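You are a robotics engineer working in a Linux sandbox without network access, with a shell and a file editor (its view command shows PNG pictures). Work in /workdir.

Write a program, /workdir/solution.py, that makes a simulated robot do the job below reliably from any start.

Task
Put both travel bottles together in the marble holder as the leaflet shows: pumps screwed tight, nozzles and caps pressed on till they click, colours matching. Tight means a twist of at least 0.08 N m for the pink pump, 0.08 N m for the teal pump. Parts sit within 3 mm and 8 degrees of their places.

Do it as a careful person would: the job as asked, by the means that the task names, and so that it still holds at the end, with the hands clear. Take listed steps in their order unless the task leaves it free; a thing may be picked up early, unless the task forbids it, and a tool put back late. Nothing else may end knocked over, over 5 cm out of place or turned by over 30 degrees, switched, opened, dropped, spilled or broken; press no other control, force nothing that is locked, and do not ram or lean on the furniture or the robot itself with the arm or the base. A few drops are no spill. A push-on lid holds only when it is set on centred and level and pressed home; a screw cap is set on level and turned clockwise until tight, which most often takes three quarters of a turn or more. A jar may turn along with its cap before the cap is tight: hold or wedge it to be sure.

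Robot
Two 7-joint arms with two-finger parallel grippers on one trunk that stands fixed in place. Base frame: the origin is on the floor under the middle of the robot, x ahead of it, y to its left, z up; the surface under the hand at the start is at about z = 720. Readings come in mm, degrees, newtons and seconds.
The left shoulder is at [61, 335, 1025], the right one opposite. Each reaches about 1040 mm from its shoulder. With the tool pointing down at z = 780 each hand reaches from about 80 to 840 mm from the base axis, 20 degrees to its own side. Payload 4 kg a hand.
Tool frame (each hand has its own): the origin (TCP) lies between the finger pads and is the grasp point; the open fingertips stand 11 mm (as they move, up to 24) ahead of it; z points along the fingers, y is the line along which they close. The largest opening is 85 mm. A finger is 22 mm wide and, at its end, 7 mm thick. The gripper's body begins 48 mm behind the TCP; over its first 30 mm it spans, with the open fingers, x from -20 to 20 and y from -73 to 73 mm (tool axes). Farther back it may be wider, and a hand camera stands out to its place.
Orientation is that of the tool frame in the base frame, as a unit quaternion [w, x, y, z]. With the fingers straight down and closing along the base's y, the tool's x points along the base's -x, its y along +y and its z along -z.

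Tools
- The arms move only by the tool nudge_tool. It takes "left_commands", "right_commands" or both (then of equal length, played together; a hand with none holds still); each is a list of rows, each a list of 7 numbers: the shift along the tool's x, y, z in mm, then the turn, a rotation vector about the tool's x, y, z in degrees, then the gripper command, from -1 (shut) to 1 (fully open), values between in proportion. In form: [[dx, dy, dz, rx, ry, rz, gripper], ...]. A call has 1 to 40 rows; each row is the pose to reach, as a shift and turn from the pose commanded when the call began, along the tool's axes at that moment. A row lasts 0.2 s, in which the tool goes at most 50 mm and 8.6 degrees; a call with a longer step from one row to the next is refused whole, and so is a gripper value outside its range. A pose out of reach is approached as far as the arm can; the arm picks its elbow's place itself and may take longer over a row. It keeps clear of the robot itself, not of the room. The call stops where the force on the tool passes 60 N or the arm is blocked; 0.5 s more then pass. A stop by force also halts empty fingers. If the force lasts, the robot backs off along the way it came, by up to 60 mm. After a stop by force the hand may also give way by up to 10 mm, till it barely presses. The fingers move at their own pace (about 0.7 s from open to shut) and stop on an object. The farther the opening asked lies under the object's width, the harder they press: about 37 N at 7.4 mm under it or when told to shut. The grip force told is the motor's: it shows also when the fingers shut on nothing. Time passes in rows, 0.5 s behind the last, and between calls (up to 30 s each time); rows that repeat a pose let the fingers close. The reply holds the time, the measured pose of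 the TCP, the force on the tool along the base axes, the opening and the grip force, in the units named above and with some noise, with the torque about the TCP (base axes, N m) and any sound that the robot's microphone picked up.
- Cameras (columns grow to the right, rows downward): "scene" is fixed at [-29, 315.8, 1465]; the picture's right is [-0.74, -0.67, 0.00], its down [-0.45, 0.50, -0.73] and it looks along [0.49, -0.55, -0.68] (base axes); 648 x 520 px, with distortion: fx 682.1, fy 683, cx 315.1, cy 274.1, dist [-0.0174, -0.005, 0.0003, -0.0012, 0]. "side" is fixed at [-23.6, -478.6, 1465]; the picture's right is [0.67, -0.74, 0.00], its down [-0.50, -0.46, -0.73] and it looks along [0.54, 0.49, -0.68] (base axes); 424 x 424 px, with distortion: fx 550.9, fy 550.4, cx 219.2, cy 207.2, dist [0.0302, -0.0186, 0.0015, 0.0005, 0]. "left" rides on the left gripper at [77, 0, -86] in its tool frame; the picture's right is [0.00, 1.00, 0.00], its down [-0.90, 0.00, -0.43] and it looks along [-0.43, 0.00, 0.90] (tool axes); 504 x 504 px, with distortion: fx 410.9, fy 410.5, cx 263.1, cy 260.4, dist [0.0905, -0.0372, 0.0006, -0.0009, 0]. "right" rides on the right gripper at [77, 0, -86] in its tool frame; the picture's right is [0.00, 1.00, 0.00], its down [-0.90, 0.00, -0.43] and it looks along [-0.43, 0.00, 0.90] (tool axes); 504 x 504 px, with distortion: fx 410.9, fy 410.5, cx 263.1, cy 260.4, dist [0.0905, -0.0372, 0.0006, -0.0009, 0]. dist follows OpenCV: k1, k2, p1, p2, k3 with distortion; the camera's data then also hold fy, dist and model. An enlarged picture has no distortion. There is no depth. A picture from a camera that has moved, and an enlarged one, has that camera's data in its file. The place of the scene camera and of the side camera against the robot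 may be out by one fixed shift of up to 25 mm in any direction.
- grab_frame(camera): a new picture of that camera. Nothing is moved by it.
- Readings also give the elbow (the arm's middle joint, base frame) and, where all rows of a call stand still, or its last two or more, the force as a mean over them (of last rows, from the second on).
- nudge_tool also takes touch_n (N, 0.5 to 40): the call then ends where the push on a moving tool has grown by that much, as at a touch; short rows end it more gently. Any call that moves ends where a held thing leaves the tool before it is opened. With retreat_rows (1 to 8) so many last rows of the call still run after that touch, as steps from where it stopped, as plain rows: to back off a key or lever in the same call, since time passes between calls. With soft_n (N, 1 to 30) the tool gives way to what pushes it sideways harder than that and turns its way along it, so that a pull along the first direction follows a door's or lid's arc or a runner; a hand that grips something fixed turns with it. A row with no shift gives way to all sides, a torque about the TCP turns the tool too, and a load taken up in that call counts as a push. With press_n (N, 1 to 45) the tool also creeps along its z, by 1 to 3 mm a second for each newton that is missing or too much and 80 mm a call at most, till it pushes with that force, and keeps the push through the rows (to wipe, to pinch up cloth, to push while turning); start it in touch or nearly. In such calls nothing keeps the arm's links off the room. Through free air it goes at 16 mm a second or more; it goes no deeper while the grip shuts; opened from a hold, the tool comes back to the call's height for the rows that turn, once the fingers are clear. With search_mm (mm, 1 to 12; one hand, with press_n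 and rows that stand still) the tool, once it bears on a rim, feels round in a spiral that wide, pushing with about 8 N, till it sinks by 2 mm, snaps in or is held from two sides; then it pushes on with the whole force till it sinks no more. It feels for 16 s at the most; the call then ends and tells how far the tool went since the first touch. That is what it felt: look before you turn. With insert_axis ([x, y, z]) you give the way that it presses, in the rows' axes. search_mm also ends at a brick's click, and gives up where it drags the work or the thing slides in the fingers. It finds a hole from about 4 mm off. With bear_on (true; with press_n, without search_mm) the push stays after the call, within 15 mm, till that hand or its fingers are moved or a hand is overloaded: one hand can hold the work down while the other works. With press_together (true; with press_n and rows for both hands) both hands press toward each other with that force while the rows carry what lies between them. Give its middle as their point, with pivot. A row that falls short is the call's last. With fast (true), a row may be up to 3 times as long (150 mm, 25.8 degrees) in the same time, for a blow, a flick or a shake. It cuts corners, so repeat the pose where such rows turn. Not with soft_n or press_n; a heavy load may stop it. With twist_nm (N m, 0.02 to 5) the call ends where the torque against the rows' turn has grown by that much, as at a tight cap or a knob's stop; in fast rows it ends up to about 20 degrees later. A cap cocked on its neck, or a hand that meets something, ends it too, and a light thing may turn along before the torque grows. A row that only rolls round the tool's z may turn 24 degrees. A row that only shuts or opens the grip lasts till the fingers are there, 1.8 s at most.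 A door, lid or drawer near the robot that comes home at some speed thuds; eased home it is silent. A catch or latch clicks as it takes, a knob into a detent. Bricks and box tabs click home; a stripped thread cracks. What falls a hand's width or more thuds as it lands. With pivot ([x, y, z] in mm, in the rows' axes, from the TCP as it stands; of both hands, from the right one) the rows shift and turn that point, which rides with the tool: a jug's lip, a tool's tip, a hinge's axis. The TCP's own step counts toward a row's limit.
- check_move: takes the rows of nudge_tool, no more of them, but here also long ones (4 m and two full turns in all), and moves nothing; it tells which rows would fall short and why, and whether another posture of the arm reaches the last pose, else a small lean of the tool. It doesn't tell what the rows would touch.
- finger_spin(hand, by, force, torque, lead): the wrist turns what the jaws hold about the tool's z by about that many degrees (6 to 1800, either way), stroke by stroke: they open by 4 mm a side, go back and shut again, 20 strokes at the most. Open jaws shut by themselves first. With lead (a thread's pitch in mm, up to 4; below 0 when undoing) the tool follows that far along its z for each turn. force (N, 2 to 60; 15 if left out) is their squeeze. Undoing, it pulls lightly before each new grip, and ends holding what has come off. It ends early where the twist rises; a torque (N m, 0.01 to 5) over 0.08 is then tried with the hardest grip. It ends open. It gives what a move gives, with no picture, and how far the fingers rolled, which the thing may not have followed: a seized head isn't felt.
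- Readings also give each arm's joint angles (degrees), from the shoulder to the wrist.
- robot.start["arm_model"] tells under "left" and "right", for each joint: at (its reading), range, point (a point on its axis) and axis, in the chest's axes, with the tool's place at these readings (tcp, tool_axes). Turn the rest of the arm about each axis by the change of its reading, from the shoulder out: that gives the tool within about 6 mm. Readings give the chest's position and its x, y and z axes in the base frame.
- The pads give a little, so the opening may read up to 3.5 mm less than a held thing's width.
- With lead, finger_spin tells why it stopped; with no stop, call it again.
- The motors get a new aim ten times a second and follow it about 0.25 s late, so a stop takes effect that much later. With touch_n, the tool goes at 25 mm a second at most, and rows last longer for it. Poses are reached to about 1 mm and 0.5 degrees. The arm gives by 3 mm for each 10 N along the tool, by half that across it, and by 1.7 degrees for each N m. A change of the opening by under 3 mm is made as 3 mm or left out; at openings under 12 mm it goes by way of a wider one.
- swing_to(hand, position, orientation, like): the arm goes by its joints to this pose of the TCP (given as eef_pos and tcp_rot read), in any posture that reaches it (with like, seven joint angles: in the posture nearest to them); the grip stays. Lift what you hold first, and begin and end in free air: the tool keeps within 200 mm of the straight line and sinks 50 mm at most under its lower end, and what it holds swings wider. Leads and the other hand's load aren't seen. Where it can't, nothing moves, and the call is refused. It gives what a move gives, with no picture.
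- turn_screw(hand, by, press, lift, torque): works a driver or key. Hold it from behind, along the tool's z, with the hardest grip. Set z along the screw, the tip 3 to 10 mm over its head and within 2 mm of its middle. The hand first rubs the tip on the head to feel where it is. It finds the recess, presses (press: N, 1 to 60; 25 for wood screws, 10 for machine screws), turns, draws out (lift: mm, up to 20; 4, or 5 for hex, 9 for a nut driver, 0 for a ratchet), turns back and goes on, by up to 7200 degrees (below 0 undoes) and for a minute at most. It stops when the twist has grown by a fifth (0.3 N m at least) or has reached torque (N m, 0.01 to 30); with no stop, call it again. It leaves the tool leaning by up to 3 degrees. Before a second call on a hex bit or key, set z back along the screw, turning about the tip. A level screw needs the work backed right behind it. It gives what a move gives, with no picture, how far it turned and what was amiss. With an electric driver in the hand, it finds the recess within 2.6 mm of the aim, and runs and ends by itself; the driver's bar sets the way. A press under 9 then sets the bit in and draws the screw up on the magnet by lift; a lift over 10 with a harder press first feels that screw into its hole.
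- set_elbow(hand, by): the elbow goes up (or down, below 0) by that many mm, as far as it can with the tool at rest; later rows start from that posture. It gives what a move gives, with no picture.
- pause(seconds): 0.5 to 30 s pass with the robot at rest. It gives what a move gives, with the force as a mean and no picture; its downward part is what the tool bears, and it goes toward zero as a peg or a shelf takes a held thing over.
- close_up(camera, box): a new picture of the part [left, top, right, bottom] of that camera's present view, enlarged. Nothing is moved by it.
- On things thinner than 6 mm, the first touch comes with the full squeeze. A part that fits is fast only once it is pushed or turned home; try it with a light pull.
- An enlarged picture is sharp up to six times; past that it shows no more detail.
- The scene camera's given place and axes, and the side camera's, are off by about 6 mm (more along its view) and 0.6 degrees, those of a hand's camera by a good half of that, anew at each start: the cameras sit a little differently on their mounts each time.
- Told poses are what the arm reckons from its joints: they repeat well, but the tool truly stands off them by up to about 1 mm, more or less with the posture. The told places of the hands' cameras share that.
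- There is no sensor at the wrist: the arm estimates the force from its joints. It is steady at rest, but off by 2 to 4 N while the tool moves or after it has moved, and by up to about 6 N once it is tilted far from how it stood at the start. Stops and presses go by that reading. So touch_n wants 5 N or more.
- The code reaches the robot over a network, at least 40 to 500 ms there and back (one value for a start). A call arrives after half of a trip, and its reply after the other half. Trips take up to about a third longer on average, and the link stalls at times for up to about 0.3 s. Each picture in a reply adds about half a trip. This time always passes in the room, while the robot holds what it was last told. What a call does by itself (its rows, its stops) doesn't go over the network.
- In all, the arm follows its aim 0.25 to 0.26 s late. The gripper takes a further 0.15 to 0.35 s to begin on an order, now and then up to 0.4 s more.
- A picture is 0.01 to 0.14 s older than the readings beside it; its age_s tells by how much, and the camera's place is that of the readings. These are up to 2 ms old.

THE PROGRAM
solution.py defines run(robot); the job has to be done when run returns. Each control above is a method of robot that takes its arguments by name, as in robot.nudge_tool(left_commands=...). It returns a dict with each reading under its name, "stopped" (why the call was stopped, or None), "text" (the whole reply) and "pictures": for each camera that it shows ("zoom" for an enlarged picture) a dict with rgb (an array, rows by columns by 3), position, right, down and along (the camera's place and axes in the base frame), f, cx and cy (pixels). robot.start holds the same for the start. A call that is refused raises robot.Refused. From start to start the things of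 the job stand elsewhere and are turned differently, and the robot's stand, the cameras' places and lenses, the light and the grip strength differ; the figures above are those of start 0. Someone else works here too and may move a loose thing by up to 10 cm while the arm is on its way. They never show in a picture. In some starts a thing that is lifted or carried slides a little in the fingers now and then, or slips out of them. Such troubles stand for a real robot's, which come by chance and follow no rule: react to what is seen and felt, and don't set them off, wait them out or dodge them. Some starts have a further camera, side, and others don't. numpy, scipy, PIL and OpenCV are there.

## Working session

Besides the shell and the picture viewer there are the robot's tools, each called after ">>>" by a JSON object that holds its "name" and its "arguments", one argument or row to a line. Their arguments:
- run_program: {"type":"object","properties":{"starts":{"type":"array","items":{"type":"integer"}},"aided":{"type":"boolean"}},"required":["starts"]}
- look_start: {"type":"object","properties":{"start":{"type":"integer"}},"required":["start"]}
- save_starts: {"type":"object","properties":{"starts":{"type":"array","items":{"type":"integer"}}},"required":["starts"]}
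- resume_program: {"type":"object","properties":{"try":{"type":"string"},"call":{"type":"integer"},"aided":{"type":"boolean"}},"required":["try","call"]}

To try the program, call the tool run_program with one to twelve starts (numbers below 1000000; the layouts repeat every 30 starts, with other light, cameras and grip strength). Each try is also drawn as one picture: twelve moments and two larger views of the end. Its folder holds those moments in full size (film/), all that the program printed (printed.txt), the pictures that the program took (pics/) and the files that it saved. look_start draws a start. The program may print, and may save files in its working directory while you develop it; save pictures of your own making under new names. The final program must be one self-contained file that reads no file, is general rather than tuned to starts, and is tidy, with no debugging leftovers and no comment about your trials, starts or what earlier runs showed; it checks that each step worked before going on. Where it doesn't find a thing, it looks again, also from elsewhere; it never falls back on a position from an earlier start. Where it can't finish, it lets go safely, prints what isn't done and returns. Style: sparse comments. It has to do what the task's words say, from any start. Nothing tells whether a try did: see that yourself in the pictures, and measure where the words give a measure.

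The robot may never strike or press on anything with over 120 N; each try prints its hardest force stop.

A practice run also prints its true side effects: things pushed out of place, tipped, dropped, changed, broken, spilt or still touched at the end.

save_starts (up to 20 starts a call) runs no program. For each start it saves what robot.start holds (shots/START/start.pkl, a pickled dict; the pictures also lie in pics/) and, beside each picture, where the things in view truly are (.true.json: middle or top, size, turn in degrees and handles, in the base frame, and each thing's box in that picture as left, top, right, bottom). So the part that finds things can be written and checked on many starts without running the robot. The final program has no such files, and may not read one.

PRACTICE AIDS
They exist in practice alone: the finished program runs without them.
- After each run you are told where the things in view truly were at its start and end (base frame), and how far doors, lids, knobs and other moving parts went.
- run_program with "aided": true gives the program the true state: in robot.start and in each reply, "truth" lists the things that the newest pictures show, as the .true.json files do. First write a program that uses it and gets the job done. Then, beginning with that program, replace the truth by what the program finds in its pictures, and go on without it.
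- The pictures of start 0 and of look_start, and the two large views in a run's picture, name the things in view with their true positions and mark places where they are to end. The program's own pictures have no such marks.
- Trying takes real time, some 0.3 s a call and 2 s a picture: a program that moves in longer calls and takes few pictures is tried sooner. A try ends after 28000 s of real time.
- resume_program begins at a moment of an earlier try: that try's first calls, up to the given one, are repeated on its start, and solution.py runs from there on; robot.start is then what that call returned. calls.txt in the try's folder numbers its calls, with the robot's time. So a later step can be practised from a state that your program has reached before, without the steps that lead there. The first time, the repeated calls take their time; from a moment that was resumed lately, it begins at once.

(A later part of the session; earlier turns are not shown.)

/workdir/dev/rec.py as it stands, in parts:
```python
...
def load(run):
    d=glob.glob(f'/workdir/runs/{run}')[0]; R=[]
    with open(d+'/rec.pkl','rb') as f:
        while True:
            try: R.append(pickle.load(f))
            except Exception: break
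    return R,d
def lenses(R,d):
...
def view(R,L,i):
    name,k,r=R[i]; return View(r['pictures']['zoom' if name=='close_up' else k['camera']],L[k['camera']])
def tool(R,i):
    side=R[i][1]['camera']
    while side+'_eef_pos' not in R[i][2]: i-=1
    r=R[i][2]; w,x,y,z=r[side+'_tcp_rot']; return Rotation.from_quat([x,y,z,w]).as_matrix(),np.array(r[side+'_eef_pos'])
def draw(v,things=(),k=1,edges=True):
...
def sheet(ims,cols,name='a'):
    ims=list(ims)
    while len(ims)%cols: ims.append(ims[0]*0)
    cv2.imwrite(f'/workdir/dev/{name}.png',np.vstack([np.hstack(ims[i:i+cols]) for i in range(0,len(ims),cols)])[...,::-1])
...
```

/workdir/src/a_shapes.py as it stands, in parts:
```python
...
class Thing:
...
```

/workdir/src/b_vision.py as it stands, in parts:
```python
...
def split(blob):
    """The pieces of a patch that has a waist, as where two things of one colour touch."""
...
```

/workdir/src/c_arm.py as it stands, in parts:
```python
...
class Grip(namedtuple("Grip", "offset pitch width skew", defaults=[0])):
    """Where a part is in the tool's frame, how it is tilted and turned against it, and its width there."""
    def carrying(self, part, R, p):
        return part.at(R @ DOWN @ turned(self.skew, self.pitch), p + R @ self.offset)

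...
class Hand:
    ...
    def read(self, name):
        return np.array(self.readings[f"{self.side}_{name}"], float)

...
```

```bash
cd /workdir && python dev/sum.py '035*' | cut -c1-220; awk '/^mount \[teal,pump\]/{f=1} f' runs/035_start68/log.txt | grep -v "^ *#\|agree" | grep -n "pick\|put_down\|make_room\|slide\|!!\|recheck\|->\|mount\|set_on" | head -120 | cut -c1-200
```

```text
035_start68  | pbot:Pg.89wi | tbot:Pg.51wi | ppum:Pg.98wis720 s164! t0.37i | tpum:P?P?P?P?P?P?P?P?P?P?[the teal pump could not be brought within reach] | tpum:PdP[the hand met something at the teal pump] | tpum:Pg1.00hg.
035_start83  | pbot:Pg.89wi | tbot:Pg.99wi | ppum:PdPg.87wis720 s163! t0.10t0.30t0.23i | tpum:Pg.92wis720 s148! t0.25t0.45i | pnoz:Pg1.00w snap33i | tnoz:P?Pg.93w snap33i | pcap:Pg.59w snap22i | tcap:Pg.71w snap33i end 7
035_start84  | pbot:Pg.69wi | tbot:Pg.66wi | ppum:PPdPg1.00wis720 s152! t0.44i | tpum:PdPg.89wis720 s166! t0.15t0.42i | pnoz:Pg1.00w snap22i | tnoz:Pg.67w snap33i | pcap:PdPg.92w snap22i | tcap:PdPg1.00w snap33i end 824s
035_start85  | pbot:Pg.90wi | tbot:P<thud>[the teal bottle slipped out of the fingers]? | tbot:PdPdPg.83wi | ppum:PdPg.79wis720 s151! t0.44i | tpum:PdPg.94wis720 s161! t0.20t0.46i | pnoz:Pg.81wiA snap22i | tnoz:Pg1.00w s
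035_start86  | pbot:Pg.90wi | tbot:Pg.72wi | ppum:PdPg.88wis720 s144! t0.49i | tpum:Pg.85wis720 s160! t0.31t0.31i | pnoz:Pg.90w snap33i | tnoz:Pg1.00w snap33i | pcap:Pg.98w snap22i | tcap:Pg1.00w snap33i end 754s
035_start87  | pbot:Pg1.00wi | tbot:Pg.99wi | ppum:Pg.97wis720 s153! t0.45i | tpum:PdPg.87wis720 s166! t0.26t0.34i | pnoz:Pg.90ww snap33i | tnoz:Pg.97w snap22i | pcap:Pg.98w snap22i | tcap:Pg.97w snap22i end 712s
035_start88  | pbot:Pg1.00wi | tbot:Pg.99wi | ppum:P?PdPg.95wis720 s166! t0.41i | tpum:Pg1.00wis720 s155! t0.25t0.50i | pnoz:Pg.97wiA snap22i | tnoz:Pg.97wiA snap33i | pcap:Pg.85w snap22i | tcap:Pg1.00w snap33i end 815s
035_start89  | pbot:Pg.86wi | tbot:Pg.41.41.77wwwwwwwg.51wwi | ppum:Pg.97wis720 s149! t0.26t0.40i | tpum:Pg.89wis720 s159! t0.49i | pnoz:PPg1.00w snap33i | tnoz:Pg.83w snap22i | pcap:Pg.60w snap33i | tcap:Pg.77w snap22i 
035_start90  | pbot:Pg1.00wi | tbot:Pg.81wi | ppum:P?PdPg.88wis720 s166! t0.14t0.52i | tpum:Pg.95wis720 s153! t0.36i | pnoz:Pg1.00w snap33i | tnoz:Pg1.00w snap33i | pcap:Pg.97w snap33i | tcap:Pg1.00w snap33i end 784s
035_start93  | pbot:Pg.96wi | tbot:Pg.87wi | ppum:Pg.94wis720 s156! t0.36i | tpum:Pg.97wis720 s144! t0.23t0.52i | pnoz:Pg1.00w snap33i | tnoz:Pg.88wiA snap33i | pcap:Pg1.00w snap22i | tcap:Pg1.00w snap33i end 721s
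035_start94  | pbot:Pg1.00wi | tbot:Pg.58wi | ppum:RPPg.95wis720 s163! t0.39i | tpum:Pg.95wis720 s143! t0.31t0.40i | pnoz:Pg.52w snap22i | tnoz:Pg.55w snap33i | pcap:Pg.93w snap33i | tcap:Pg.94w snap22i end 701s
035_start97  | pbot:Pg.92wi | tbot:Pg.81wi | ppum:P?Pg.97wis720 s143! t0.52i | tpum:PdPg.87wis720 s167! t0.25t0.14!t0.33i | pnoz:Pg.55w snap22i | tnoz:PPg.77w snap33i | pcap:Pg.98w snap33i | tcap:Pg.95w snap33i end 813s
1:mount [teal,pump]
2: pick <teal pump [467.6, -287.9, 733.5] y-170 l90.0> G(0,right,P([512.9, -279.9, 751.2],-170,0),18) 
4:  recheck right <teal pump [467.6, -287.9, 733.5] y-170 l90.0> False
9:  recheck right <teal pump [467.8, -287.4, 733.5] y-169 l90.0> True
22:     -> [[teal,pump],[wood,rest],[pink,cap]] 
23:   -> False <teal pump [467.8, -287.4, 733.5] y-169 l90.0>
24:  -> False None
25: pick <teal pump [468.2, -287.5, 733.4] y-170 l90.0> G(-1,right,P([513.5, -279.5, 751.2],-170,0),18) 
27:  recheck right <teal pump [468.2, -287.5, 733.4] y-170 l90.0> False
32:  recheck right <teal pump [468.1, -287.4, 733.4] y-168 l90.0> True
45:     -> [[teal,pump],[wood,rest],[pink,cap]] 
46:   -> False <teal pump [468.1, -287.4, 733.4] y-168 l90.0>
47:  -> False None
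48: pick <teal pump [468.2, -287.6, 733.4] y-170 l90.0> G(-2,right,P([513.6, -279.6, 751.2],-170,0),18) 
50:  recheck right <teal pump [468.2, -287.6, 733.4] y-170 l90.0> False
55:  recheck right <teal pump [468.0, -287.4, 733.4] y-168 l90.0> True
68:     -> [[teal,pump],[wood,rest],[pink,cap]] 
69:   -> False <teal pump [468.0, -287.4, 733.4] y-168 l90.0>
70:  -> False None
71: pick <teal pump [468.2, -287.4, 733.4] y-170 l90.0> G(-1,right,P([513.5, -279.4, 751.2],-170,0),18) 
73:  recheck right <teal pump [468.2, -287.4, 733.4] y-170 l90.0> False
78:  recheck right <teal pump [468.1, -287.5, 733.4] y-168 l90.0> True
92:     -> [[teal,pump],[wood,rest],[pink,cap]] 
93:   -> False <teal pump [468.1, -287.5, 733.4] y-168 l90.0>
94:  -> False None
95: pick <teal pump [468.2, -287.5, 733.4] y-170 l90.0> G(-1,right,P([513.5, -279.5, 751.2],-170,0),18) 
97:  recheck right <teal pump [468.2, -287.5, 733.4] y-170 l90.0> False
102:  recheck right <teal pump [468.1, -287.2, 733.4] y-168 l90.0> True
116:     -> [[teal,pump],[wood,rest],[pink,cap]] 
117:   -> False <teal pump [468.1, -287.2, 733.4] y-168 l90.0>
118:  -> False None
119: pick <teal pump [468.1, -287.4, 733.5] y-170 l90.0> G(-1,right,P([513.4, -279.4, 751.2],-170,0),18) 
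121:  recheck right <teal pump [468.1, -287.4, 733.5] y-170 l90.0> False
126:  recheck right <teal pump [468.1, -287.2, 733.5] y-169 l90.0> True
139:     -> [[teal,pump],[wood,rest],[pink,cap]] 
140:   -> False <teal pump [468.1, -287.2, 733.5] y-169 l90.0>
141:  -> False None
142: pick <teal pump [468.2, -287.6, 733.4] y-170 l90.0> G(-2,right,P([513.5, -279.6, 751.2],-170,0),18) 
144:  recheck right <teal pump [468.2, -287.6, 733.4] y-170 l90.0> False
149:  recheck right <teal pump [468.4, -287.3, 733.4] y-168 l90.0> True
163:     -> [[teal,pump],[wood,rest],[pink,cap]] 
164:   -> False <teal pump [468.4, -287.3, 733.4] y-168 l90.0>
165:  -> False None
166: pick <teal pump [468.1, -287.4, 733.4] y-170 l90.0> G(-1,right,P([513.4, -279.4, 751.2],-170,0),18) 
168:  recheck right <teal pump [468.1, -287.4, 733.4] y-170 l90.0> False
173:  recheck right <teal pump [468.0, -287.5, 733.4] y-168 l90.0> True
187:     -> [[teal,pump],[wood,rest],[pink,cap]] 
188:   -> False <teal pump [468.0, -287.5, 733.4] y-168 l90.0>
189:  -> False None
190: pick <teal pump [468.3, -287.4, 733.4] y-170 l90.0> G(-1,right,P([513.6, -279.4, 751.2],-170,0),18) 
192:  recheck right <teal pump [468.3, -287.4, 733.4] y-170 l90.0> False
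197:  recheck right <teal pump [468.1, -287.3, 733.4] y-169 l90.0> True
210:     -> [[teal,pump],[wood,rest],[pink,cap]] 
211:   -> False <teal pump [468.1, -287.3, 733.4] y-169 l90.0>
212:  -> False None
213: pick <teal pump [468.1, -287.6, 733.4] y-170 l90.0> G(-2,right,P([513.4, -279.6, 751.2],-170,0),18) 
215:  recheck right <teal pump [468.1, -287.6, 733.4] y-170 l90.0> False
220:  recheck right <teal pump [468.2, -287.5, 733.4] y-168 l90.0> True
233:     -> [[teal,pump],[wood,rest],[pink,cap]] 
234:   -> False <teal pump [468.2, -287.5, 733.4] y-168 l90.0>
235:  -> False None
236: !! the teal pump could not be brought within reach
238:mount [teal,pump]
239: pick <teal pump [468.1, -287.4, 733.4] y-170 l90.0> G(-1,right,P([513.4, -279.5, 751.2],-170,0),18) 
241:  recheck right <teal pump [468.1, -287.4, 733.4] y-170 l90.0> False
246:  recheck right <teal pump [468.3, -287.6, 733.4] y-168 l90.0> True
251:  -> True Grip([-46.1, 0.0, 17.8],90.0)
252: put_down right
260: pick <teal pump [545.4, -54.5, 733.4] y-90 l90.0> G(95,right,P([545.4, -65.7, 746.8],-90,45),41) 
263:  recheck right <teal pump [545.4, -54.5, 733.4] y-90 l90.0> False
268:  recheck right <teal pump [543.5, -55.2, 733.4] y-90 l90.0> True
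272:  !! the hand met something at the teal pump
276:mount [teal,pump]
277: pick <teal pump [543.3, -55.0, 733.4] y-90 l90.0> G(84,right,P([543.3, -64.4, 748.0],-90,35),41) 
279:  recheck right <teal pump [543.3, -55.0, 733.4] y-90 l90.0> False
284:  recheck right <teal pump [543.3, -55.3, 733.4] y-90 l90.0> True
289:  -> True Grip([-0.5, 0.0, 17.1],55.0)
290: set_on right
308:    -> [[teal,nozzle],[teal,cap],[pink,cap],[pink,nozzle]] 
316:   ->  Grip([-1.1, 0.1, 17.1],54.8)
321:   -> True 
333:  -> 0.22 
346:   -> 0.41 
349:  -> True 
358:  -> 0.39 
359:mount [pink,nozzle]
360: pick <pink nozzle [360.3, 35.9, 727.5] y0 l0.0> G(115,right,P([360.3, 35.9, 747.3],150,0),30) 
362:  recheck right <pink nozzle [360.3, 35.9, 727.5] y0 l0.0> False
367:  recheck right <pink nozzle [360.5, 35.9, 727.5] y1 l0.0> True
372:  -> True Grip([0.1, 0.0, 19.5],0.0)
373: set_on right
386:   -> False 
393:   -> False 
400:   -> False 
407:   -> False 
414:   -> False 
421:   -> False 
428:   -> False 
435:   -> False 
451:  -> 0.41 
461:  -> True 
470:  -> 0.83 
471:mount [teal,nozzle]
472: pick <teal nozzle [590.2, -14.9, 727.5] y0 l0.0> G(129,right,P([590.2, -14.9, 747.3],135,0),30) 
474:  recheck right <teal nozzle [590.2, -14.9, 727.5] y0 l0.0> False
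479:  recheck right <teal nozzle [590.1, -15.0, 727.5] y1 l0.0> True
484:  -> True Grip([-0.1, 0.0, 20.4],0.0)
485: set_on right
498:   -> True 
514:  -> 0.40 
522:  -> True 
531:  -> 0.69 
532:mount [pink,cap]
535: pick <pink cap [516.0, -117.4, 733.2] y0 l0.0> G(119,left,P([516.0, -117.4, 752.1],270,0),41) 
537:  recheck left <pink cap [516.0, -117.4, 733.2] y0 l0.0> False
542:  recheck left <pink cap [516.4, -117.4, 733.2] y1 l0.0> True
547:  -> True Grip([-0.2, 0.0, 18.5],0.0)
548: set_on left
559:   -> True 
574:  -> 0.33 
```

```bash
cd /workdir && awk '/^mount \[teal,pump\]/{f=1} f' runs/035_start68/log.txt | sed -n '1,14p;246,276p;373,452p' | cut -c1-210; echo; awk '/^mount \[teal,bottle\]/{f=1} f' runs/035_start89/log.txt | sed -n '1,90p' | cut -c1-200
```

```text
mount [teal,pump]
 pick <teal pump [467.6, -287.9, 733.5] y-170 l90.0> G(0,right,P([512.9, -279.9, 751.2],-170,0),18) 
  . #168  r  369.1 [470.7, -287.0, 865.3] F [0.1, 1.2, 1.1] Mz -0.03 w 85.2 J [12, 27, 8, 109, -5, 44, 9] 
  recheck right <teal pump [467.6, -287.9, 733.5] y-170 l90.0> False
   . #169 pic
   -> True <teal pump [467.8, -287.4, 733.5] y-169 l90.0> | agree tpum:.84 wres:.36
  . #170  r  370.4 [513.2, -278.1, 865.2] F [-0.5, 1.2, 1.8] Mz 0.01 w 85.2 J [12, 32, 8, 100, -5, 49, 10] 
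  . #171  r  372.1 [513.3, -278.0, 865.3] F [-0.5, 1.1, 1.8] Mz 0.01 w 12.0 J [12, 32, 8, 100, -5, 49, 10] 
  . #172  r {'touch_n': 8} 377.7 [513.1, -277.4, 786.2] F [0.3, 1.0, 1.8] Mz 0.05 w 12.0 J [11, 40, 7, 104, -8, 37, 12] 
  recheck right <teal pump [467.8, -287.4, 733.5] y-169 l90.0> True
   . #173 pic
   . #174  r  379.4 [513.6, -278.5, 865.5] F [0.5, 1.6, 1.2] Mz -0.01 w 12.0 J [12, 32, 8, 100, -6, 49, 11] 
   search [teal,pump] [467.8, -287.4, 733.5] | agree tpum:.32
    . #175  r  381.3 [513.6, -278.7, 865.3] F [0.5, 1.6, 1.2] Mz -0.01 w 85.2 J [12, 32, 8, 100, -6, 49, 11] 
    . #326  r  719.2 [480.2, -275.6, 975.9] F [1.8, 1.5, -0.5] Mz -0.04 w 85.2 J [-3, 20, -13, 96, 5, 64, 34] 
    . #327 pic
    . #328  r  723.2 [482.2, -296.7, 975.3] F [0.2, 0.9, 0.5] Mz 0.06 w 85.2 J [7, 20, 4, 96, -2, 64, -36] 
    . #329 pic
    . #330  r  727.2 [461.4, -303.4, 975.6] F [0.1, 0.5, -1.1] Mz -0.14 w 85.2 J [18, 17, 20, 101, -6, 63, -110] 
    . #331 pic
    update [V,V,V,V] 4
     -> [[teal,pump],[wood,rest],[pink,cap]] 
   -> False <teal pump [468.2, -287.5, 733.4] y-168 l90.0>
  -> False None
 !! the teal pump could not be brought within reach
recover
mount [teal,pump]
 pick <teal pump [468.1, -287.4, 733.4] y-170 l90.0> G(-1,right,P([513.4, -279.5, 751.2],-170,0),18) 
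  . #332  r  733.1 [470.2, -287.2, 865.5] F [1.1, 1.3, 1.6] Mz -0.03 w 85.2 J [0, 28, -9, 108, 6, 45, -2] 
  recheck right <teal pump [468.1, -287.4, 733.4] y-170 l90.0> False
   . #333 pic
   -> True <teal pump [468.3, -287.6, 733.4] y-168 l90.0> | agree tpum:.85 wres:.35
  . #334  r  734.4 [513.6, -278.1, 865.8] F [0.6, 1.3, 0.1] Mz 0.01 w 85.2 J [0, 32, -9, 99, 6, 49, 0] 
  . #335  r  736.2 [513.5, -278.1, 865.9] F [1.6, 0.9, 0.1] Mz 0.01 w 18.0 J [0, 32, -9, 99, 6, 49, 0] 
  . #336  r {'touch_n': 8} 741.7 [513.3, -278.3, 785.9] F [-0.4, -0.8, 1.5] Mz 0.1 w 18.0 J [2, 40, -7, 103, 8, 37, -2] 
  recheck right <teal pump [468.3, -287.6, 733.4] y-168 l90.0> True
   . #337 pic
   -> True <teal pump [468.5, -287.4, 733.4] y-168 l90.0> | agree tpum:.70
  . #338  r  742.8 [513.3, -278.1, 784.2] F [1.4, 0.6, 1.1] Mz 0.12 w 18.0 J [2, 40, -7, 104, 8, 37, -2] 
  . #339  r {'touch_n': 8} 745.6 [513.7, -277.7, 751.1] F [-0.5, 1.7, 0.8] Mz 0.09 w 18.0 J [2, 44, -6, 104, 8, 32, -2] 
  . #340  r  747.1 [513.6, -277.6, 751.1] F [-0.5, 1.8, 1.0] Mz 0.08 w 3.1 J [2, 44, -6, 104, 8, 32, -2] 
  -> True Grip([-46.1, 0.0, 17.8],90.0)
 put_down right
  . #341  r  750.5 [513.0, -277.9, 863.0] F [1.2, 0.4, 1.4] Mz -0.1 w 3.1 J [1, 32, -8, 100, 6, 48, 0] 
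  . #342  r  754.4 [545.2, -8.9, 863.7] F [2.7, 1.4, 0.6] Mz 0.05 w 3.1 J [20, 49, -27, 71, 22, 65, 42] 
  . #398 finger_spin r {'by': 720, 'force': 15, 'torque': 0.15, 'lead': 3} 931.4 [454.8, 35.2, 817.1] F [0.1, 1.1, 0.4] Mz -0.01 w 40.8 J [42, 44, 1, 86, -2, 50, -41] {'fingers rolled': '720.0', 'strokes': '6'}
  . #399 finger_spin r {'by': 360, 'force': 15, 'torque': 0.08, 'lead': 3} 957.6 [455.8, 33.2, 816.7] F [0.6, 1.8, 0.1] Mz 0.1 w 40.8 J [41, 44, -2, 86, 0, 50, -34] {'stopped': 'the twist at the wrist rose to t
  tighten right <teal pump [456.7, 35.6, 801.4] y110 l1.4>
   . #400  r  958.7 [456.1, 35.5, 827.3] F [-0.5, 1.0, 1.1] Mz 0.09 w 37.9 J [41, 44, -3, 84, 2, 52, -29] 
   . #401  r {'touch_n': 8} 960.3 [456.2, 35.9, 815.3] F [0.8, 2.3, 0.8] Mz 0.02 w 37.9 J [41, 45, -2, 84, 2, 51, -30] 
   . #402  r  961.8 [457.1, 36.2, 815.2] F [1.5, 1.6, 1.5] Mz -0.04 w 26.9 J [41, 45, -2, 84, 2, 51, -30] 
   . #403  r {'press_n': 13, 'twist_nm': 0.7} 964.8 [457.8, 35.4, 814.8] F [-2.5, -2.8, 12.7] Mz 0.44 w 26.9 J [44, 45, 2, 84, -1, 51, -41] 
   . #404  r  966.5 [457.8, 35.4, 814.9] F [-2.3, 1.0, 1.4] Mz 0.03 w 38.9 J [44, 45, 2, 84, -1, 51, -41] 
   -> 0.41 
  . #405  r  967.9 [456.5, 35.9, 858.4] F [1.5, 2.4, 0.3] Mz -0.07 w 38.9 J [43, 41, 2, 82, -1, 56, -42] 
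  . #406  r  968.8 [457.6, 35.4, 865.7] F [0.8, -1.2, 1.0] Mz 0.05 w 38.9 J [44, 41, 2, 82, -1, 58, -41] 
  -> True 
 confirm right <teal pump [456.7, 35.6, 794.0] y110 l1.4>
  inspect right <teal pump [456.7, 35.6, 794.0] y110 l1.4>
   . #407  r  970.4 [457.6, 35.3, 865.6] F [0.7, -1.3, 1.0] Mz 0.04 w 85.2 J [44, 41, 2, 82, -1, 58, -41] 
   . #408  r  971.8 [511.4, 60.5, 865.9] F [0.3, 0.7, 1.7] Mz 0.1 w 85.2 J [42, 48, 2, 67, -1, 65, -40] 
   . #409 pic
   . #410  r  973.2 [511.2, 10.8, 865.7] F [1.1, 0.7, 0.9] Mz -0.03 w 85.2 J [38, 44, 2, 76, -1, 60, -36] 
   . #411 pic
   check_holder [V,V] teal
    -> True <marble holder [458.6, -4.6, 747.2] y95 l0.0>[<teal bottle [455.5, 35.2, 757.0] y-177 l0.0>] | agree mhol:.66 pbot:.04 tbot:.72 mhol:.52 pbot:.08 tbot:.74 mhol:.33 pbot:.04 tbot:.74
   check_holder [V,V] teal | agree tpum:.49 tpum:.88
    -> True <marble holder [458.6, -4.6, 747.2] y95 l0.0>[<teal bottle [455.8, 35.3, 757.0] y-177 l0.0>] | agree mhol:.66 pbot:.04 tbot:.72 mhol:.58 pbot:.09 tbot:.72 mhol:.33 pbot:.04 tbot:.72
   -> 0.39 <teal pump [455.1, 35.4, 793.3] y109 l2.0> | agree tpum:.23 tpum:.29
  -> 0.39 
mount [pink,nozzle]
 pick <pink nozzle [360.3, 35.9, 727.5] y0 l0.0> G(115,right,P([360.3, 35.9, 747.3],150,0),30) 
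  . #412  r  977.2 [364.2, 33.4, 865.4] F [1.1, 1.3, 1.4] Mz 0.05 w 85.2 J [56, 33, 9, 96, -7, 50, -74] 
  recheck right <pink nozzle [360.3, 35.9, 727.5] y0 l0.0> False
   . #413 pic
   -> True <pink nozzle [360.5, 35.9, 727.5] y1 l0.0> | agree pnoz:.78 pnoz:.24 pnoz:.38 pnoz:.38 pnoz:.37 pnoz:.35 pnoz:.44 pnoz:.78 pnoz:.78 pnoz:.91
  . #414  r  978.6 [360.5, 35.9, 865.6] F [0.6, -1.6, 0.0] Mz 0.03 w 85.2 J [56, 33, 9, 97, -6, 50, -73] 
  . #415  r  980.3 [360.6, 35.9, 865.7] F [0.7, -1.6, 0.0] Mz 0.03 w 29.5 J [56, 33, 9, 97, -6, 50, -73] 
  . #416  r {'touch_n': 8} 986.1 [360.7, 36.1, 782.0] F [-0.1, 1.0, 0.1] Mz 0.21 w 29.5 J [55, 42, 7, 100, -8, 38, -72] 
  recheck right <pink nozzle [360.5, 35.9, 727.5] y1 l0.0> True
   . #417 pic
   -> True <pink nozzle [360.5, 35.6, 727.5] y-1 l0.0> | agree pnoz:.87 pnoz:.50 pnoz:.23 pnoz:.28 pnoz:.50 pnoz:.50 pnoz:.56 pnoz:.87 pnoz:.87 pnoz:.93
  . #418  r  987.3 [360.8, 36.3, 781.1] F [0.9, -1.0, 1.1] Mz 0.21 w 29.5 J [55, 42, 7, 100, -8, 38, -72] 
  . #419  r {'touch_n': 8} 990.0 [360.7, 36.0, 746.9] F [1.7, 0.5, 1.1] Mz 0.05 w 29.5 J [55, 46, 7, 101, -9, 34, -71] 
  . #420  r  991.6 [360.7, 36.1, 747.0] F [1.6, 0.5, 1.1] Mz 0.06 w 16.1 J [55, 46, 7, 101, -9, 34, -71] 
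  -> True Grip([0.1, 0.0, 19.5],0.0)
 set_on right
  . #421  r  994.0 [360.3, 35.5, 858.9] F [0.2, 1.0, -0.9] Mz -0.08 w 16.1 J [56, 34, 9, 97, -7, 49, -73] 
  . #422  r  995.7 [423.6, -25.8, 866.9] F [0.6, 0.7, 0.1] Mz -0.01 w 16.1 J [45, 33, 8, 96, -6, 51, -60] 
  . #423 pic
  check_grip right V
   ->  Grip([0.1, -0.0, 19.6],-0.0) | agree pnoz:.93
  check_holder [V] pink
   -> True <marble holder [458.3, -4.6, 747.2] y95 l0.0>[<pink bottle [462.3, -44.4, 757.0] y92 l0.0>] | agree mhol:.99 pbot:.70 tbot:.65 mhol:.99 pbot:.70 tbot:.65 mhol:.29 pbot:.70 tbot:.16
  . #424  r  997.8 [462.3, -44.0, 858.5] F [0.2, 1.2, -0.5] Mz 0.04 w 16.1 J [41, 36, 8, 93, -6, 52, -55] 
  . #425  r  998.9 [462.2, -43.9, 850.7] F [0.3, -0.4, 1.3] Mz -0.11 w 16.1 J [40, 37, 8, 93, -6, 50, -55] 
  work_in right P([462.2, -44.4, 842.6],155,0)
   . #426  r {'touch_n': 7} 1000.3 [462.6, -43.8, 843.1] F [-0.7, 1.4, 5.3] Mz 0.0 w 16.1 J [40, 38, 8, 94, -6, 49, -55] 
   . #427  r  1001.2 [462.6, -43.8, 843.1] F [-0.6, 1.5, 5.2] Mz 0.0 w 16.1 J [40, 38, 8, 94, -6, 49, -55] 
   . #428  r {'press_n': 17, 'insert_axis': [-4.5810225338680477e-07, 0.0, 0.9999999999998951]} 1002.8 [462.4, -44.0, 842.6] F [-2.7, -0.8, 17.0] Mz 0.0 w 16.1 J [40, 38, 8, 94, -6, 49, -55] 
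   . #429  r {'press_n': 4, 'insert_axis': [-0.00390504142159323, 0.0, 0.9999923752966797]} 1004.3 [462.4, -44.0, 842.6] F [-0.3, 1.4, 3.1] Mz -0.01 w 16.1 J [40, 38, 8, 94, -6, 49, -55] 
   -> False 
  . #430  r  1005.6 [462.0, -44.2, 846.2] F [0.0, 1.0, 0.3] Mz -0.06 w 16.1 J [40, 37, 8, 94, -6, 50, -55] 
  . #431  r  1006.6 [460.6, -44.0, 848.1] F [0.4, 0.3, 1.1] Mz 0.03 w 16.1 J [40, 37, 8, 94, -7, 50, -55] 
  work_in right P([460.6, -43.7, 842.6],155,0)
   . #432  r {'touch_n': 7} 1007.7 [462.2, -43.7, 842.7] F [1.8, -0.5, 5.2] Mz 0.01 w 16.1 J [40, 37, 8, 94, -7, 49, -55] 
   . #433  r {'press_n': 17, 'insert_axis': [-4.5810225338680477e-07, 0.0, 0.9999999999998951]} 1009.3 [462.2, -44.1, 842.3] F [-0.3, -0.9, 17.1] Mz 0.03 w 16.1 J [40, 37, 8, 94, -7, 48, -55] 
   . #434  r {'press_n': 4, 'insert_axis': [-0.00019989605005812653, 0.0, 0.9999999800207844]} 1010.9 [461.9, -43.8, 842.4] F [0.5, 2.6, 4.1] Mz 0.05 w 16.1 J [40, 37, 8, 94, -7, 49, -55] 
   -> False 
  . #435  r  1012.2 [461.1, -43.6, 845.5] F [-1.1, -0.3, -0.3] Mz 0.01 w 16.1 J [41, 37, 8, 94, -6, 50, -56] 
  . #436  r  1013.1 [462.6, -45.2, 848.2] F [0.2, 0.9, 0.9] Mz -0.04 w 16.1 J [40, 37, 8, 94, -6, 50, -54] 
  work_in right P([463.7, -45.1, 842.6],155,0)
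   . #437  r {'touch_n': 7} 1014.3 [463.8, -44.3, 842.9] F [-0.6, 0.5, 5.6] Mz -0.05 w 16.1 J [40, 38, 8, 93, -6, 49, -55] 
   . #438  r {'press_n': 17, 'insert_axis': [-4.5810225338680477e-07, 0.0, 0.9999999999998951]} 1015.9 [463.9, -44.0, 842.7] F [-2.8, 0.7, 16.7] Mz -0.07 w 16.1 J [40, 38, 8, 94, -6, 49, -54] 
   . #439  r {'press_n': 4, 'insert_axis': [-0.0034788657045493627, 0.0, 0.9999939487283959]} 1017.4 [464.2, -44.5, 842.8] F [0.0, 2.1, 4.8] Mz -0.03 w 16.1 J [40, 38, 8, 93, -6, 49, -55] 
   -> False 
  . #440  r  1018.7 [464.3, -45.3, 845.7] F [1.2, 0.5, -0.7] Mz 0.01 w 16.1 J [40, 37, 8, 93, -6, 50, -55] 
  . #441  r  1019.7 [460.7, -45.2, 848.5] F [1.0, -0.7, 0.6] Mz 0.07 w 16.1 J [40, 37, 8, 94, -6, 50, -55] 
  work_in right P([460.8, -45.4, 842.6],155,0)
   . #442  r {'touch_n': 7} 1020.8 [461.9, -44.2, 842.4] F [2.3, 1.0, 5.3] Mz 0.09 w 16.1 J [40, 37, 8, 94, -7, 49, -55] 
   . #443  r {'press_n': 17, 'insert_axis': [-4.5810225338680477e-07, 0.0, 0.9999999999998951]} 1022.4 [462.2, -44.4, 841.8] F [1.3, 1.0, 15.3] Mz 0.13 w 16.1 J [40, 37, 8, 94, -7, 48, -55] 
   . #444  r {'press_n': 4, 'insert_axis': [0.0006756620146891624, 0.0, 0.9999997717403949]} 1023.9 [461.1, -45.3, 842.1] F [1.3, 1.0, 2.5] Mz 0.08 w 16.1 J [40, 37, 8, 94, -7, 49, -55] 
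   -> False 
  . #445  r  1025.3 [460.5, -45.7, 845.7] F [0.7, 1.7, -1.6] Mz -0.01 w 16.1 J [40, 37, 8, 94, -6, 50, -55] 
  . #446  r  1026.2 [463.9, -43.1, 847.7] F [0.6, 2.0, 1.0] Mz 0.05 w 16.1 J [40, 37, 8, 93, -6, 50, -55] 

mount [teal,bottle]
 pick <teal bottle [507.0, 37.1, 749.0] y37 l0.0> G(119,right,P([507.0, 37.1, 782.3],217,0),48) 
  . #102  r  192.1 [505.3, 35.6, 864.9] F [-1.9, -0.4, 0.4] Mz -0.08 w 85.1 J [31, 46, -17, 72, 13, 63, -12] 
  recheck right <teal bottle [507.0, 37.1, 749.0] y37 l0.0> False
   . #103 pic
   -> True <teal bottle [506.8, 36.8, 749.0] y37 l0.0> | agree tbot:.86 pnoz:.00 ppum:.67 tnoz:1.00
  . #104  r  193.5 [506.6, 36.9, 864.8] F [-0.7, 0.4, -0.8] Mz -0.04 w 85.1 J [31, 47, -17, 72, 13, 63, -11] 
  . #105  r  195.2 [506.6, 37.0, 864.9] F [-0.7, 0.4, -0.7] Mz -0.04 w 48.1 J [31, 47, -17, 72, 13, 63, -11] 
  . #106  r {'touch_n': 8} 198.8 [507.2, 36.8, 816.7] F [-1.4, 0.3, -0.3] Mz -0.05 w 48.1 J [31, 50, -16, 74, 14, 57, -12] 
  recheck right <teal bottle [506.8, 36.8, 749.0] y37 l0.0> True
   . #107 pic
   -> True <teal bottle [507.1, 36.7, 749.0] y37 l0.0> | agree tbot:.89
  . #108  r  200.2 [507.7, 37.2, 814.9] F [-1.5, 0.8, 0.7] Mz -0.01 w 48.1 J [31, 50, -16, 74, 14, 57, -12] 
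  . #109  r {'touch_n': 8} 203.1 [507.0, 36.7, 782.0] F [-2.1, -0.1, -1.2] Mz 0.05 w 48.1 J [31, 53, -15, 76, 15, 53, -12] 
  . #110  r  205.0 [506.9, 36.7, 782.0] F [-2.2, -0.1, -1.1] Mz 0.04 w 33.3 J [31, 53, -15, 76, 15, 53, -12] 
  -> True Grip([0.1, 0.0, 33.0],0.0)
 set_on right
  . #111  r  207.3 [507.1, 37.4, 877.8] F [-2.2, -0.1, -2.6] Mz -0.25 w 33.3 J [31, 46, -16, 70, 13, 65, -11] 
  . #112  r  210.6 [297.2, 3.8, 885.2] F [-0.6, -0.6, -2.0] Mz -0.1 w 33.3 J [40, 27, -20, 107, 12, 49, -30] 
  . #113 pic
  check_grip right V
   ->  Grip([-3.2, -0.7, 35.1],-6.3) | agree tbot:.41 tbot:.41 tbot:.77
  check_holder [V] teal
   -> True <marble holder [325.3, 23.6, 747.2] y126 l0.0>[] | agree mhol:1.00 pbot:.61 mhol:1.00 pbot:.61 mhol:.37 pbot:.23
  . #114  r  212.9 [301.7, 55.6, 878.2] F [-2.3, -1.2, -1.0] Mz -0.04 w 33.3 J [48, 29, -17, 105, 16, 43, -37] 
  . #115  r  214.8 [301.5, 54.8, 819.0] F [-0.9, 0.1, 0.5] Mz -0.02 w 33.3 J [50, 34, -14, 109, 19, 33, -40] 
  work_in right P([301.6, 55.0, 792.2],216,6)
   . #116  r {'touch_n': 7} 216.7 [301.2, 54.4, 807.6] F [-0.4, 0.1, 0.9] Mz -0.11 w 33.3 J [50, 36, -13, 109, 20, 31, -41] {'stopped': 'stopped in row 7 (right hand): the force on the tool changed by
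   -> False 
  . #117  r  218.2 [301.8, 55.2, 812.8] F [-0.9, -0.1, -2.7] Mz -0.21 w 33.3 J [50, 35, -13, 109, 19, 32, -41] 
  . #118  r  219.2 [299.7, 53.1, 812.5] F [-1.3, 0.7, -1.7] Mz -0.21 w 33.3 J [50, 35, -13, 109, 19, 33, -41] 
  work_in right P([299.6, 53.5, 792.2],216,6)
   . #119  r {'touch_n': 7} 220.7 [298.8, 53.2, 807.2] F [-2.4, -0.4, 0.0] Mz -0.1 w 33.3 J [51, 36, -13, 110, 20, 31, -41] {'stopped': 'stopped in row 4 (right hand): the force on the tool changed by
   -> False 
  . #120  r  222.2 [299.2, 53.6, 812.0] F [-0.4, 0.9, -0.8] Mz -0.17 w 33.3 J [51, 35, -13, 109, 20, 32, -41] 
  . #121  r  223.2 [303.5, 56.4, 812.4] F [-1.8, -0.7, -1.3] Mz -0.09 w 33.3 J [50, 36, -14, 108, 19, 33, -40] 
  work_in right P([303.6, 56.4, 792.2],216,6)
   . #122  r {'touch_n': 7} 224.8 [302.8, 56.0, 807.9] F [-0.9, -0.2, 0.6] Mz -0.16 w 33.3 J [51, 36, -13, 109, 20, 31, -41] {'stopped': 'stopped in row 4 (right hand): the force on the tool changed b
   -> False 
  . #123  r  226.2 [303.5, 56.5, 812.2] F [-1.9, -0.9, -2.1] Mz -0.22 w 33.3 J [50, 35, -13, 109, 19, 32, -41] 
  . #124  r  227.3 [302.5, 52.1, 813.7] F [-1.8, 0.0, -1.8] Mz -0.09 w 33.3 J [49, 35, -14, 109, 19, 32, -40] 
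  work_in right P([301.9, 52.5, 792.2],216,6)
   . #125  r {'touch_n': 7} 228.8 [300.8, 53.6, 807.3] F [-3.9, 1.1, 0.1] Mz -0.18 w 33.3 J [50, 36, -13, 109, 19, 31, -41] {'stopped': 'stopped in row 4 (right hand): the force on the tool changed by
   -> False 
  . #126  r  230.3 [301.5, 52.0, 812.5] F [-1.6, 0.3, -0.7] Mz -0.09 w 33.3 J [50, 35, -13, 109, 19, 32, -40] 
  . #127  r  231.4 [301.5, 57.5, 812.7] F [-1.4, 0.5, -1.5] Mz -0.06 w 33.3 J [50, 35, -13, 108, 19, 33, -40] 
  work_in right P([301.3, 57.4, 792.2],216,6)
   . #128  r {'touch_n': 7} 232.8 [302.4, 56.8, 807.6] F [-1.4, -2.0, 0.8] Mz -0.03 w 33.3 J [51, 36, -12, 108, 19, 32, -41] {'stopped': 'stopped in row 4 (right hand): the force on the tool changed b
   -> False 
  . #129  r  234.3 [301.9, 57.8, 812.8] F [-1.2, -1.1, -3.1] Mz -0.17 w 33.3 J [50, 35, -13, 109, 19, 32, -40] 
  . #130  r  235.4 [303.5, 53.9, 812.2] F [-0.4, -1.7, -1.2] Mz -0.09 w 33.3 J [50, 35, -13, 109, 19, 32, -40] 
  work_in right P([303.9, 53.9, 792.2],216,6)
   . #131  r {'touch_n': 7} 236.8 [303.1, 54.9, 807.5] F [-2.9, 1.3, -0.4] Mz -0.1 w 33.3 J [50, 36, -13, 109, 19, 32, -40] {'stopped': 'stopped in row 4 (right hand): the force on the tool changed by
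   -> False 
  . #132  r  238.2 [303.7, 53.5, 812.7] F [0.0, -0.7, -0.8] Mz -0.07 w 33.3 J [50, 35, -13, 109, 19, 32, -40] 
  . #133  r  239.3 [299.5, 56.4, 812.6] F [-1.2, -1.0, -0.2] Mz -0.05 w 33.3 J [51, 35, -13, 109, 19, 32, -41] 
  work_in right P([299.3, 56.0, 792.2],216,6)
   . #134  r {'touch_n': 7} 240.9 [300.0, 54.7, 807.4] F [-0.5, -1.8, 0.3] Mz 0.0 w 33.3 J [51, 36, -12, 110, 19, 31, -41] {'stopped': 'stopped in row 4 (right hand): the force on the tool changed by 
   -> False 
  . #135  r  242.3 [300.0, 56.5, 813.5] F [-1.7, 0.2, -0.7] Mz -0.13 w 33.3 J [50, 35, -13, 109, 19, 32, -40] 
  lift_off right
   . #136 pic
   . #137  r  244.0 [299.6, 54.2, 819.5] F [-1.4, 0.2, -1.2] Mz -0.06 w 33.3 J [50, 34, -13, 109, 18, 33, -40] 
   . #138  r  245.9 [299.0, 54.7, 879.6] F [-2.0, 0.5, -2.2] Mz -0.1 w 33.3 J [49, 28, -16, 106, 16, 42, -37] 
   -> True 
  . #139  r  250.4 [296.4, 61.4, 886.8] F [-0.7, -0.7, -0.5] Mz -0.1 w 33.3 J [69, 31, 10, 96, 1, 55, -115] 
  . #140 pic
  check_grip right V
   ->  Grip([-3.0, -0.6, 33.8],-6.3) | agree tbot:.51
  check_holder [V] teal
   -> True <marble holder [325.6, 22.8, 747.2] y126 l0.0>[] | agree mhol:.76 pbot:.77 mhol:.76 pbot:.77 mhol:.34 pbot:.26
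  . #141  r  252.2 [301.2, 55.1, 877.7] F [-1.9, 0.3, -0.4] Mz -0.03 w 33.3 J [68, 32, 10, 97, 1, 54, -114] 
  . #142  r  254.0 [301.1, 54.7, 818.2] F [-1.8, -0.3, -0.8] Mz -0.01 w 33.3 J [68, 37, 9, 101, 0, 45, -114] 
  work_in right P([301.1, 55.3, 790.9],126,6)
   . #143  r {'touch_n': 7} 255.8 [301.6, 55.2, 806.8] F [-1.1, 0.3, 0.8] Mz -0.07 w 33.3 J [68, 39, 9, 101, 0, 43, -114] {'stopped': 'stopped in row 6 (right hand): the force on the tool changed by a
   -> False 
  . #144  r  257.3 [301.0, 54.9, 812.2] F [-1.1, 0.9, -0.6] Mz -0.04 w 33.3 J [68, 38, 10, 101, 0, 44, -114] 
  . #145  r  258.3 [297.4, 57.6, 812.0] F [-0.9, -0.9, -0.8] Mz -0.03 w 33.3 J [68, 38, 9, 100, 0, 45, -114] 
  work_in right P([297.7, 56.8, 790.9],126,6)
   . #146  r {'touch_n': 7} 260.6 [296.9, 58.5, 794.8] F [-2.7, 1.4, 0.5] Mz -0.13 w 33.3 J [68, 40, 9, 102, 0, 41, -114] {'stopped': 'stopped in row 8 (right hand): the force on the tool changed by a
   -> True 
 . #147  r  262.1 [297.6, 57.3, 794.9] F [-1.3, -1.3, -0.6] Mz -0.04 w 44.0 J [68, 40, 9, 101, -1, 42, -114] 
 . #148  r  263.8 [297.3, 57.4, 819.9] F [-1.2, 1.2, -1.4] Mz -0.11 w 44.0 J [68, 38, 10, 100, 0, 46, -114] 
 . #149  r  265.2 [297.1, 58.0, 867.5] F [-2.3, -1.1, -1.5] Mz -0.07 w 44.0 J [69, 33, 10, 98, 0, 52, -114] 
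 confirm right <teal bottle [297.9, 58.5, 760.9] y127 l0.4>
  inspect right <teal bottle [297.9, 58.5, 760.9] y127 l0.4>
   . #150  r  266.9 [297.4, 58.0, 866.6] F [-1.8, -1.9, 0.0] Mz -0.02 w 85.1 J [69, 33, 10, 98, 0, 52, -114] 
   . #151  r  271.2 [332.8, 107.4, 865.1] F [-1.1, 0.2, -0.5] Mz -0.12 w 85.1 J [49, 39, -15, 87, 12, 55, -37] 
   . #152 pic
   . #153  r  272.9 [357.2, 63.9, 866.1] F [-0.7, 0.5, -0.2] Mz -0.05 w 85.1 J [43, 37, -15, 92, 11, 53, -32] 
```

```bash
cd /workdir && awk '/^mount \[teal,pump\]/{f=1} f' runs/035_start68/log.txt > /tmp/l68; n=$(grep -n "met something" /tmp/l68 | cut -d: -f1); sed -n "$((n-22)),$((n+4))p" /tmp/l68 | cut -c1-250; awk '/^mount \[pink,nozzle\]/{f=1} f' runs/035_start68/log.txt | sed -n '58,100p' | cut -c1-170
cat > /tmp/t9.py <<'EOF'
exec(open('/workdir/dev/rec.py').read().split("if __name__")[0])
R,d=load('035_start68'); L=lenses(R,d)
ims=[draw(view(R,L,i),edges=True) for i in (173,337)]
R,d=load('035_start89'); L=lenses(R,d)
for i in (113,140):
    v=view(R,L,i); Rt,p=tool(R,i); b=Thing('teal','bottle',np.eye(3),[0,0,0])
    ims.append(draw(v,[Grip(np.array([0.1,0,33.]),0.,34).carrying(b,Rt,p)]))
    ims.append(draw(v,[Grip(np.array([-3.2,-.7,35.1]),-6.3,34).carrying(b,Rt,p)]))
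sheet(ims,3)
EOF
python /tmp/t9.py
```

```text
 put_down right
  . #341  r  750.5 [513.0, -277.9, 863.0] F [1.2, 0.4, 1.4] Mz -0.1 w 3.1 J [1, 32, -8, 100, 6, 48, 0] 
  . #342  r  754.4 [545.2, -8.9, 863.7] F [2.7, 1.4, 0.6] Mz 0.05 w 3.1 J [20, 49, -27, 71, 22, 65, 42] 
  . #343  r  756.4 [545.9, -8.9, 787.2] F [1.4, 1.0, 1.8] Mz -0.08 w 3.1 J [21, 54, -24, 75, 24, 56, 40] 
  . #344  r {'touch_n': 6} 759.3 [545.4, -8.4, 751.0] F [-0.2, 1.0, 1.8] Mz 0.07 w 3.1 J [22, 58, -23, 76, 25, 52, 39] 
  . #345  r  760.6 [545.4, -8.5, 751.0] F [-0.2, 0.8, 1.5] Mz 0.11 w 13.9 J [22, 58, -23, 76, 25, 52, 39] 
  . #346  r  762.2 [545.3, -9.3, 775.9] F [0.7, 2.0, 0.9] Mz -0.08 w 13.9 J [21, 55, -24, 75, 24, 54, 40] 
  . #347  r  763.7 [545.7, -8.7, 866.2] F [0.2, 2.5, 0.8] Mz -0.03 w 13.9 J [20, 49, -28, 70, 22, 66, 42] 
 pick <teal pump [545.4, -54.5, 733.4] y-90 l90.0> G(95,right,P([545.4, -65.7, 746.8],-90,45),41) 
  . #348  r  766.4 [545.9, -163.9, 866.3] F [2.1, 2.5, 1.9] Mz 0.35 w 13.9 J [-39, 61, -59, 96, 5, 41, 86] 
  . #349 set_elbow r {'by': 150} 769.0 [545.8, -163.9, 866.2] F [1.8, 2.3, 1.1] Mz 0.28 w 13.9 J [-18, 46, -18, 97, -43, 52, 125] {'right hand out of reach, approached as far as the arm can': 'row 1'}
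  recheck right <teal pump [545.4, -54.5, 733.4] y-90 l90.0> False
   . #350 pic
   -> True <teal pump [543.5, -55.2, 733.4] y-90 l90.0> | agree tpum:.90 pcap:.58 tnoz:.98
  . #351  r  770.8 [544.1, -66.7, 866.5] F [0.6, 0.3, -0.2] Mz 0.25 w 13.9 J [-8, 46, -20, 97, -47, 44, 120] 
  . #352  r  772.3 [544.2, -66.8, 866.5] F [0.6, 0.4, -0.2] Mz 0.25 w 40.8 J [-8, 46, -20, 97, -47, 44, 120] 
  . #353  r {'touch_n': 8} 778.1 [543.6, -66.4, 782.1] F [0.5, 2.0, -0.6] Mz 0.23 w 40.8 J [-9, 56, -22, 98, -51, 36, 130] 
  recheck right <teal pump [543.5, -55.2, 733.4] y-90 l90.0> True
   . #354 pic
   -> True <teal pump [543.3, -55.0, 733.4] y-90 l90.0> | agree tpum:1.00
  . #355  r  779.2 [543.7, -66.4, 780.0] F [2.3, 0.1, 0.4] Mz 0.47 w 40.8 J [-9, 56, -22, 98, -51, 36, 130] 
  . #356  r {'touch_n': 8} 782.2 [543.1, -64.9, 751.2] F [1.2, 3.2, 0.4] Mz 0.23 w 40.8 J [-9, 60, -23, 98, -51, 33, 133] {'stopped': 'stopped in row 11 (right hand): the force on the tool changed by as much as was asked; the commanded pose now '}
  !! the hand met something at the teal pump
recover
 . #357  r  783.8 [543.3, -65.4, 751.3] F [0.9, 4.7, 0.8] Mz 0.21 w 48.7 J [-9, 60, -23, 98, -51, 33, 133] 
 . #358  r  785.5 [543.6, -66.7, 866.3] F [0.8, 1.3, 0.9] Mz 0.17 w 48.7 J [-8, 46, -21, 97, -46, 43, 119] 
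mount [teal,pump]
   . #448  r {'press_n': 17, 'insert_axis': [-4.5810225338680477e-07, 0.0, 0.9999999999998951]} 1028.9 [464.0, -43.7, 842.2] F [-3.2, -0.4, 15.8] Mz 0.07 w 16.1 J [40, 38
   . #449  r {'press_n': 4, 'insert_axis': [-0.0015185099877075582, 0.0, 0.999998847063044]} 1030.5 [463.5, -43.6, 842.1] F [-0.6, 0.8, 4.0] Mz 0.06 w 16.1 J [40, 38, 8, 
   -> False 
  . #450  r  1031.8 [463.6, -43.6, 846.9] F [-0.7, 1.2, 0.8] Mz 0.12 w 16.1 J [40, 37, 8, 93, -6, 50, -55] 
  . #451  r  1032.8 [461.9, -45.8, 847.7] F [-1.0, 0.8, 0.8] Mz 0.09 w 16.1 J [40, 37, 8, 94, -6, 50, -55] 
  work_in right P([462.3, -46.1, 842.6],155,0)
   . #452  r {'touch_n': 7} 1033.9 [462.0, -44.8, 842.2] F [-0.4, 1.5, 3.6] Mz -0.01 w 16.1 J [40, 38, 8, 94, -6, 49, -55] 
   . #453  r {'press_n': 17, 'insert_axis': [-4.5810225338680477e-07, 0.0, 0.9999999999998951]} 1035.5 [462.9, -44.5, 841.9] F [-2.3, 0.0, 19.3] Mz 0.01 w 16.1 J [40, 37,
   . #454  r {'press_n': 4, 'insert_axis': [-0.0026100295498837868, 0.0, 0.9999965938670735]} 1037.0 [462.6, -44.9, 841.9] F [0.0, 1.6, 4.6] Mz 0.0 w 16.1 J [40, 38, 8, 9
   -> False 
  . #455  r  1038.4 [462.4, -45.9, 846.2] F [-1.2, 2.4, -0.5] Mz 0.0 w 16.1 J [40, 37, 8, 94, -6, 50, -55] 
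  . #456  r  1039.3 [461.7, -42.6, 847.0] F [2.5, 0.7, 0.7] Mz -0.05 w 16.1 J [40, 37, 8, 93, -6, 50, -55] 
  work_in right P([462.0, -42.7, 842.6],155,0)
   . #457  r {'touch_n': 7} 1040.5 [461.9, -42.9, 841.8] F [0.0, 0.1, 3.9] Mz 0.05 w 16.1 J [40, 38, 8, 94, -6, 49, -55] 
   . #458  r {'press_n': 17, 'insert_axis': [-4.5810225338680477e-07, 0.0, 0.9999999999998951]} 1042.0 [462.5, -43.4, 841.7] F [-1.4, -2.9, 15.5] Mz 0.07 w 16.1 J [40, 38
   . #459  r {'press_n': 4, 'insert_axis': [-0.0010843680478231704, 0.0, 0.9999994120727956]} 1043.6 [462.5, -43.0, 841.8] F [1.2, -1.3, 3.9] Mz 0.07 w 16.1 J [40, 38, 8,
   -> False 
  . #460  r  1044.9 [461.9, -42.9, 845.7] F [1.1, 0.5, 0.6] Mz -0.03 w 16.1 J [40, 37, 8, 93, -6, 50, -55] 
  lift_off right
   . #461 pic
   . #462  r  1046.6 [462.2, -42.8, 854.8] F [0.2, 2.5, 0.5] Mz 0.08 w 16.1 J [40, 37, 8, 93, -6, 51, -55] 
   . #463 pic
   . #464  r {'touch_n': 7} 1048.2 [462.8, -42.5, 842.3] F [1.5, 0.7, 0.9] Mz 0.23 w 16.1 J [40, 38, 8, 93, -6, 50, -55] 
   -> False 
 . #465  r {'press_n': 22, 'insert_axis': [0.0, 0.0, 1.0]} 1049.8 [463.1, -43.9, 841.0] F [-2.8, -3.2, 20.0] Mz 0.16 w 16.1 J [40, 38, 8, 94, -6, 49, -55] 
 . #466  r {'press_n': 33, 'insert_axis': [-0.0030122845509090676, 0.0, 0.9999954630606003]} 1051.3 [463.1, -43.3, 833.1] F [-2.7, -5.4, 27.8] Mz 0.05 w 15.6 J [40, 38, 8
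 . #467  r {'press_n': 45, 'insert_axis': [-0.004518446389868869, 0.0, 0.9999897917690069]} 1052.9 [463.3, -43.8, 832.3] F [-4.9, -10.0, 44.0] Mz 0.04 w 15.6 J [40, 38, 8
 . #468  r {'press_n': 4, 'insert_axis': [-0.008862715474050065, 0.0, 0.9999607253659646]} 1054.4 [463.6, -43.5, 832.4] F [-0.3, -1.1, 2.4] Mz 0.01 w 15.6 J [40, 39, 8, 9
 . #469  r  1056.2 [463.6, -43.6, 832.5] F [0.5, 1.0, -1.1] Mz 0.0 w 25.7 J [40, 39, 8, 94, -7, 48, -55] 
 . #470  r  1057.7 [463.2, -42.9, 855.0] F [0.9, 1.9, 0.6] Mz -0.11 w 25.7 J [41, 37, 8, 93, -6, 51, -56] 
 . #471  r  1058.7 [463.3, -44.1, 866.1] F [0.4, 2.7, 0.3] Mz -0.07 w 25.7 J [40, 36, 8, 92, -6, 53, -56] 
 confirm right <pink nozzle [463.8, -43.6, 812.8] y154 l0.2>
  inspect right <pink nozzle [463.8, -43.6, 812.8] y154 l0.2>
   . #472  r  1060.4 [463.2, -44.1, 865.9] F [0.4, 2.6, 0.3] Mz -0.06 w 85.2 J [40, 36, 8, 92, -6, 53, -56] 
   . #473  r  1062.4 [518.5, -17.9, 865.4] F [0.3, 0.1, 0.9] Mz -0.01 w 85.2 J [35, 42, 2, 78, -1, 60, -33] 
   . #474 pic
   . #475  r  1063.8 [518.8, -68.7, 865.6] F [0.9, 2.0, 1.1] Mz 0.06 w 85.2 J [30, 39, 2, 84, -1, 56, -28] 
   . #476 pic
   check_holder [V,V] pink
    -> True <marble holder [458.6, -4.2, 747.2] y95 l0.0>[<pink bottle [462.9, -43.8, 757.0] y95 l0.0>] | agree mhol:.66 pbot:.76 tbot:.24 mhol:.66 pbot:.76 tbot:.24 mhol
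   -> 0.41 <pink nozzle [463.2, -43.9, 819.8] y157 l1.9> | agree pnoz:.81 pnoz:.98
  -> 0.41 
 press_from_above right <pink nozzle [463.2, -43.9, 819.8] y157 l1.9>
```

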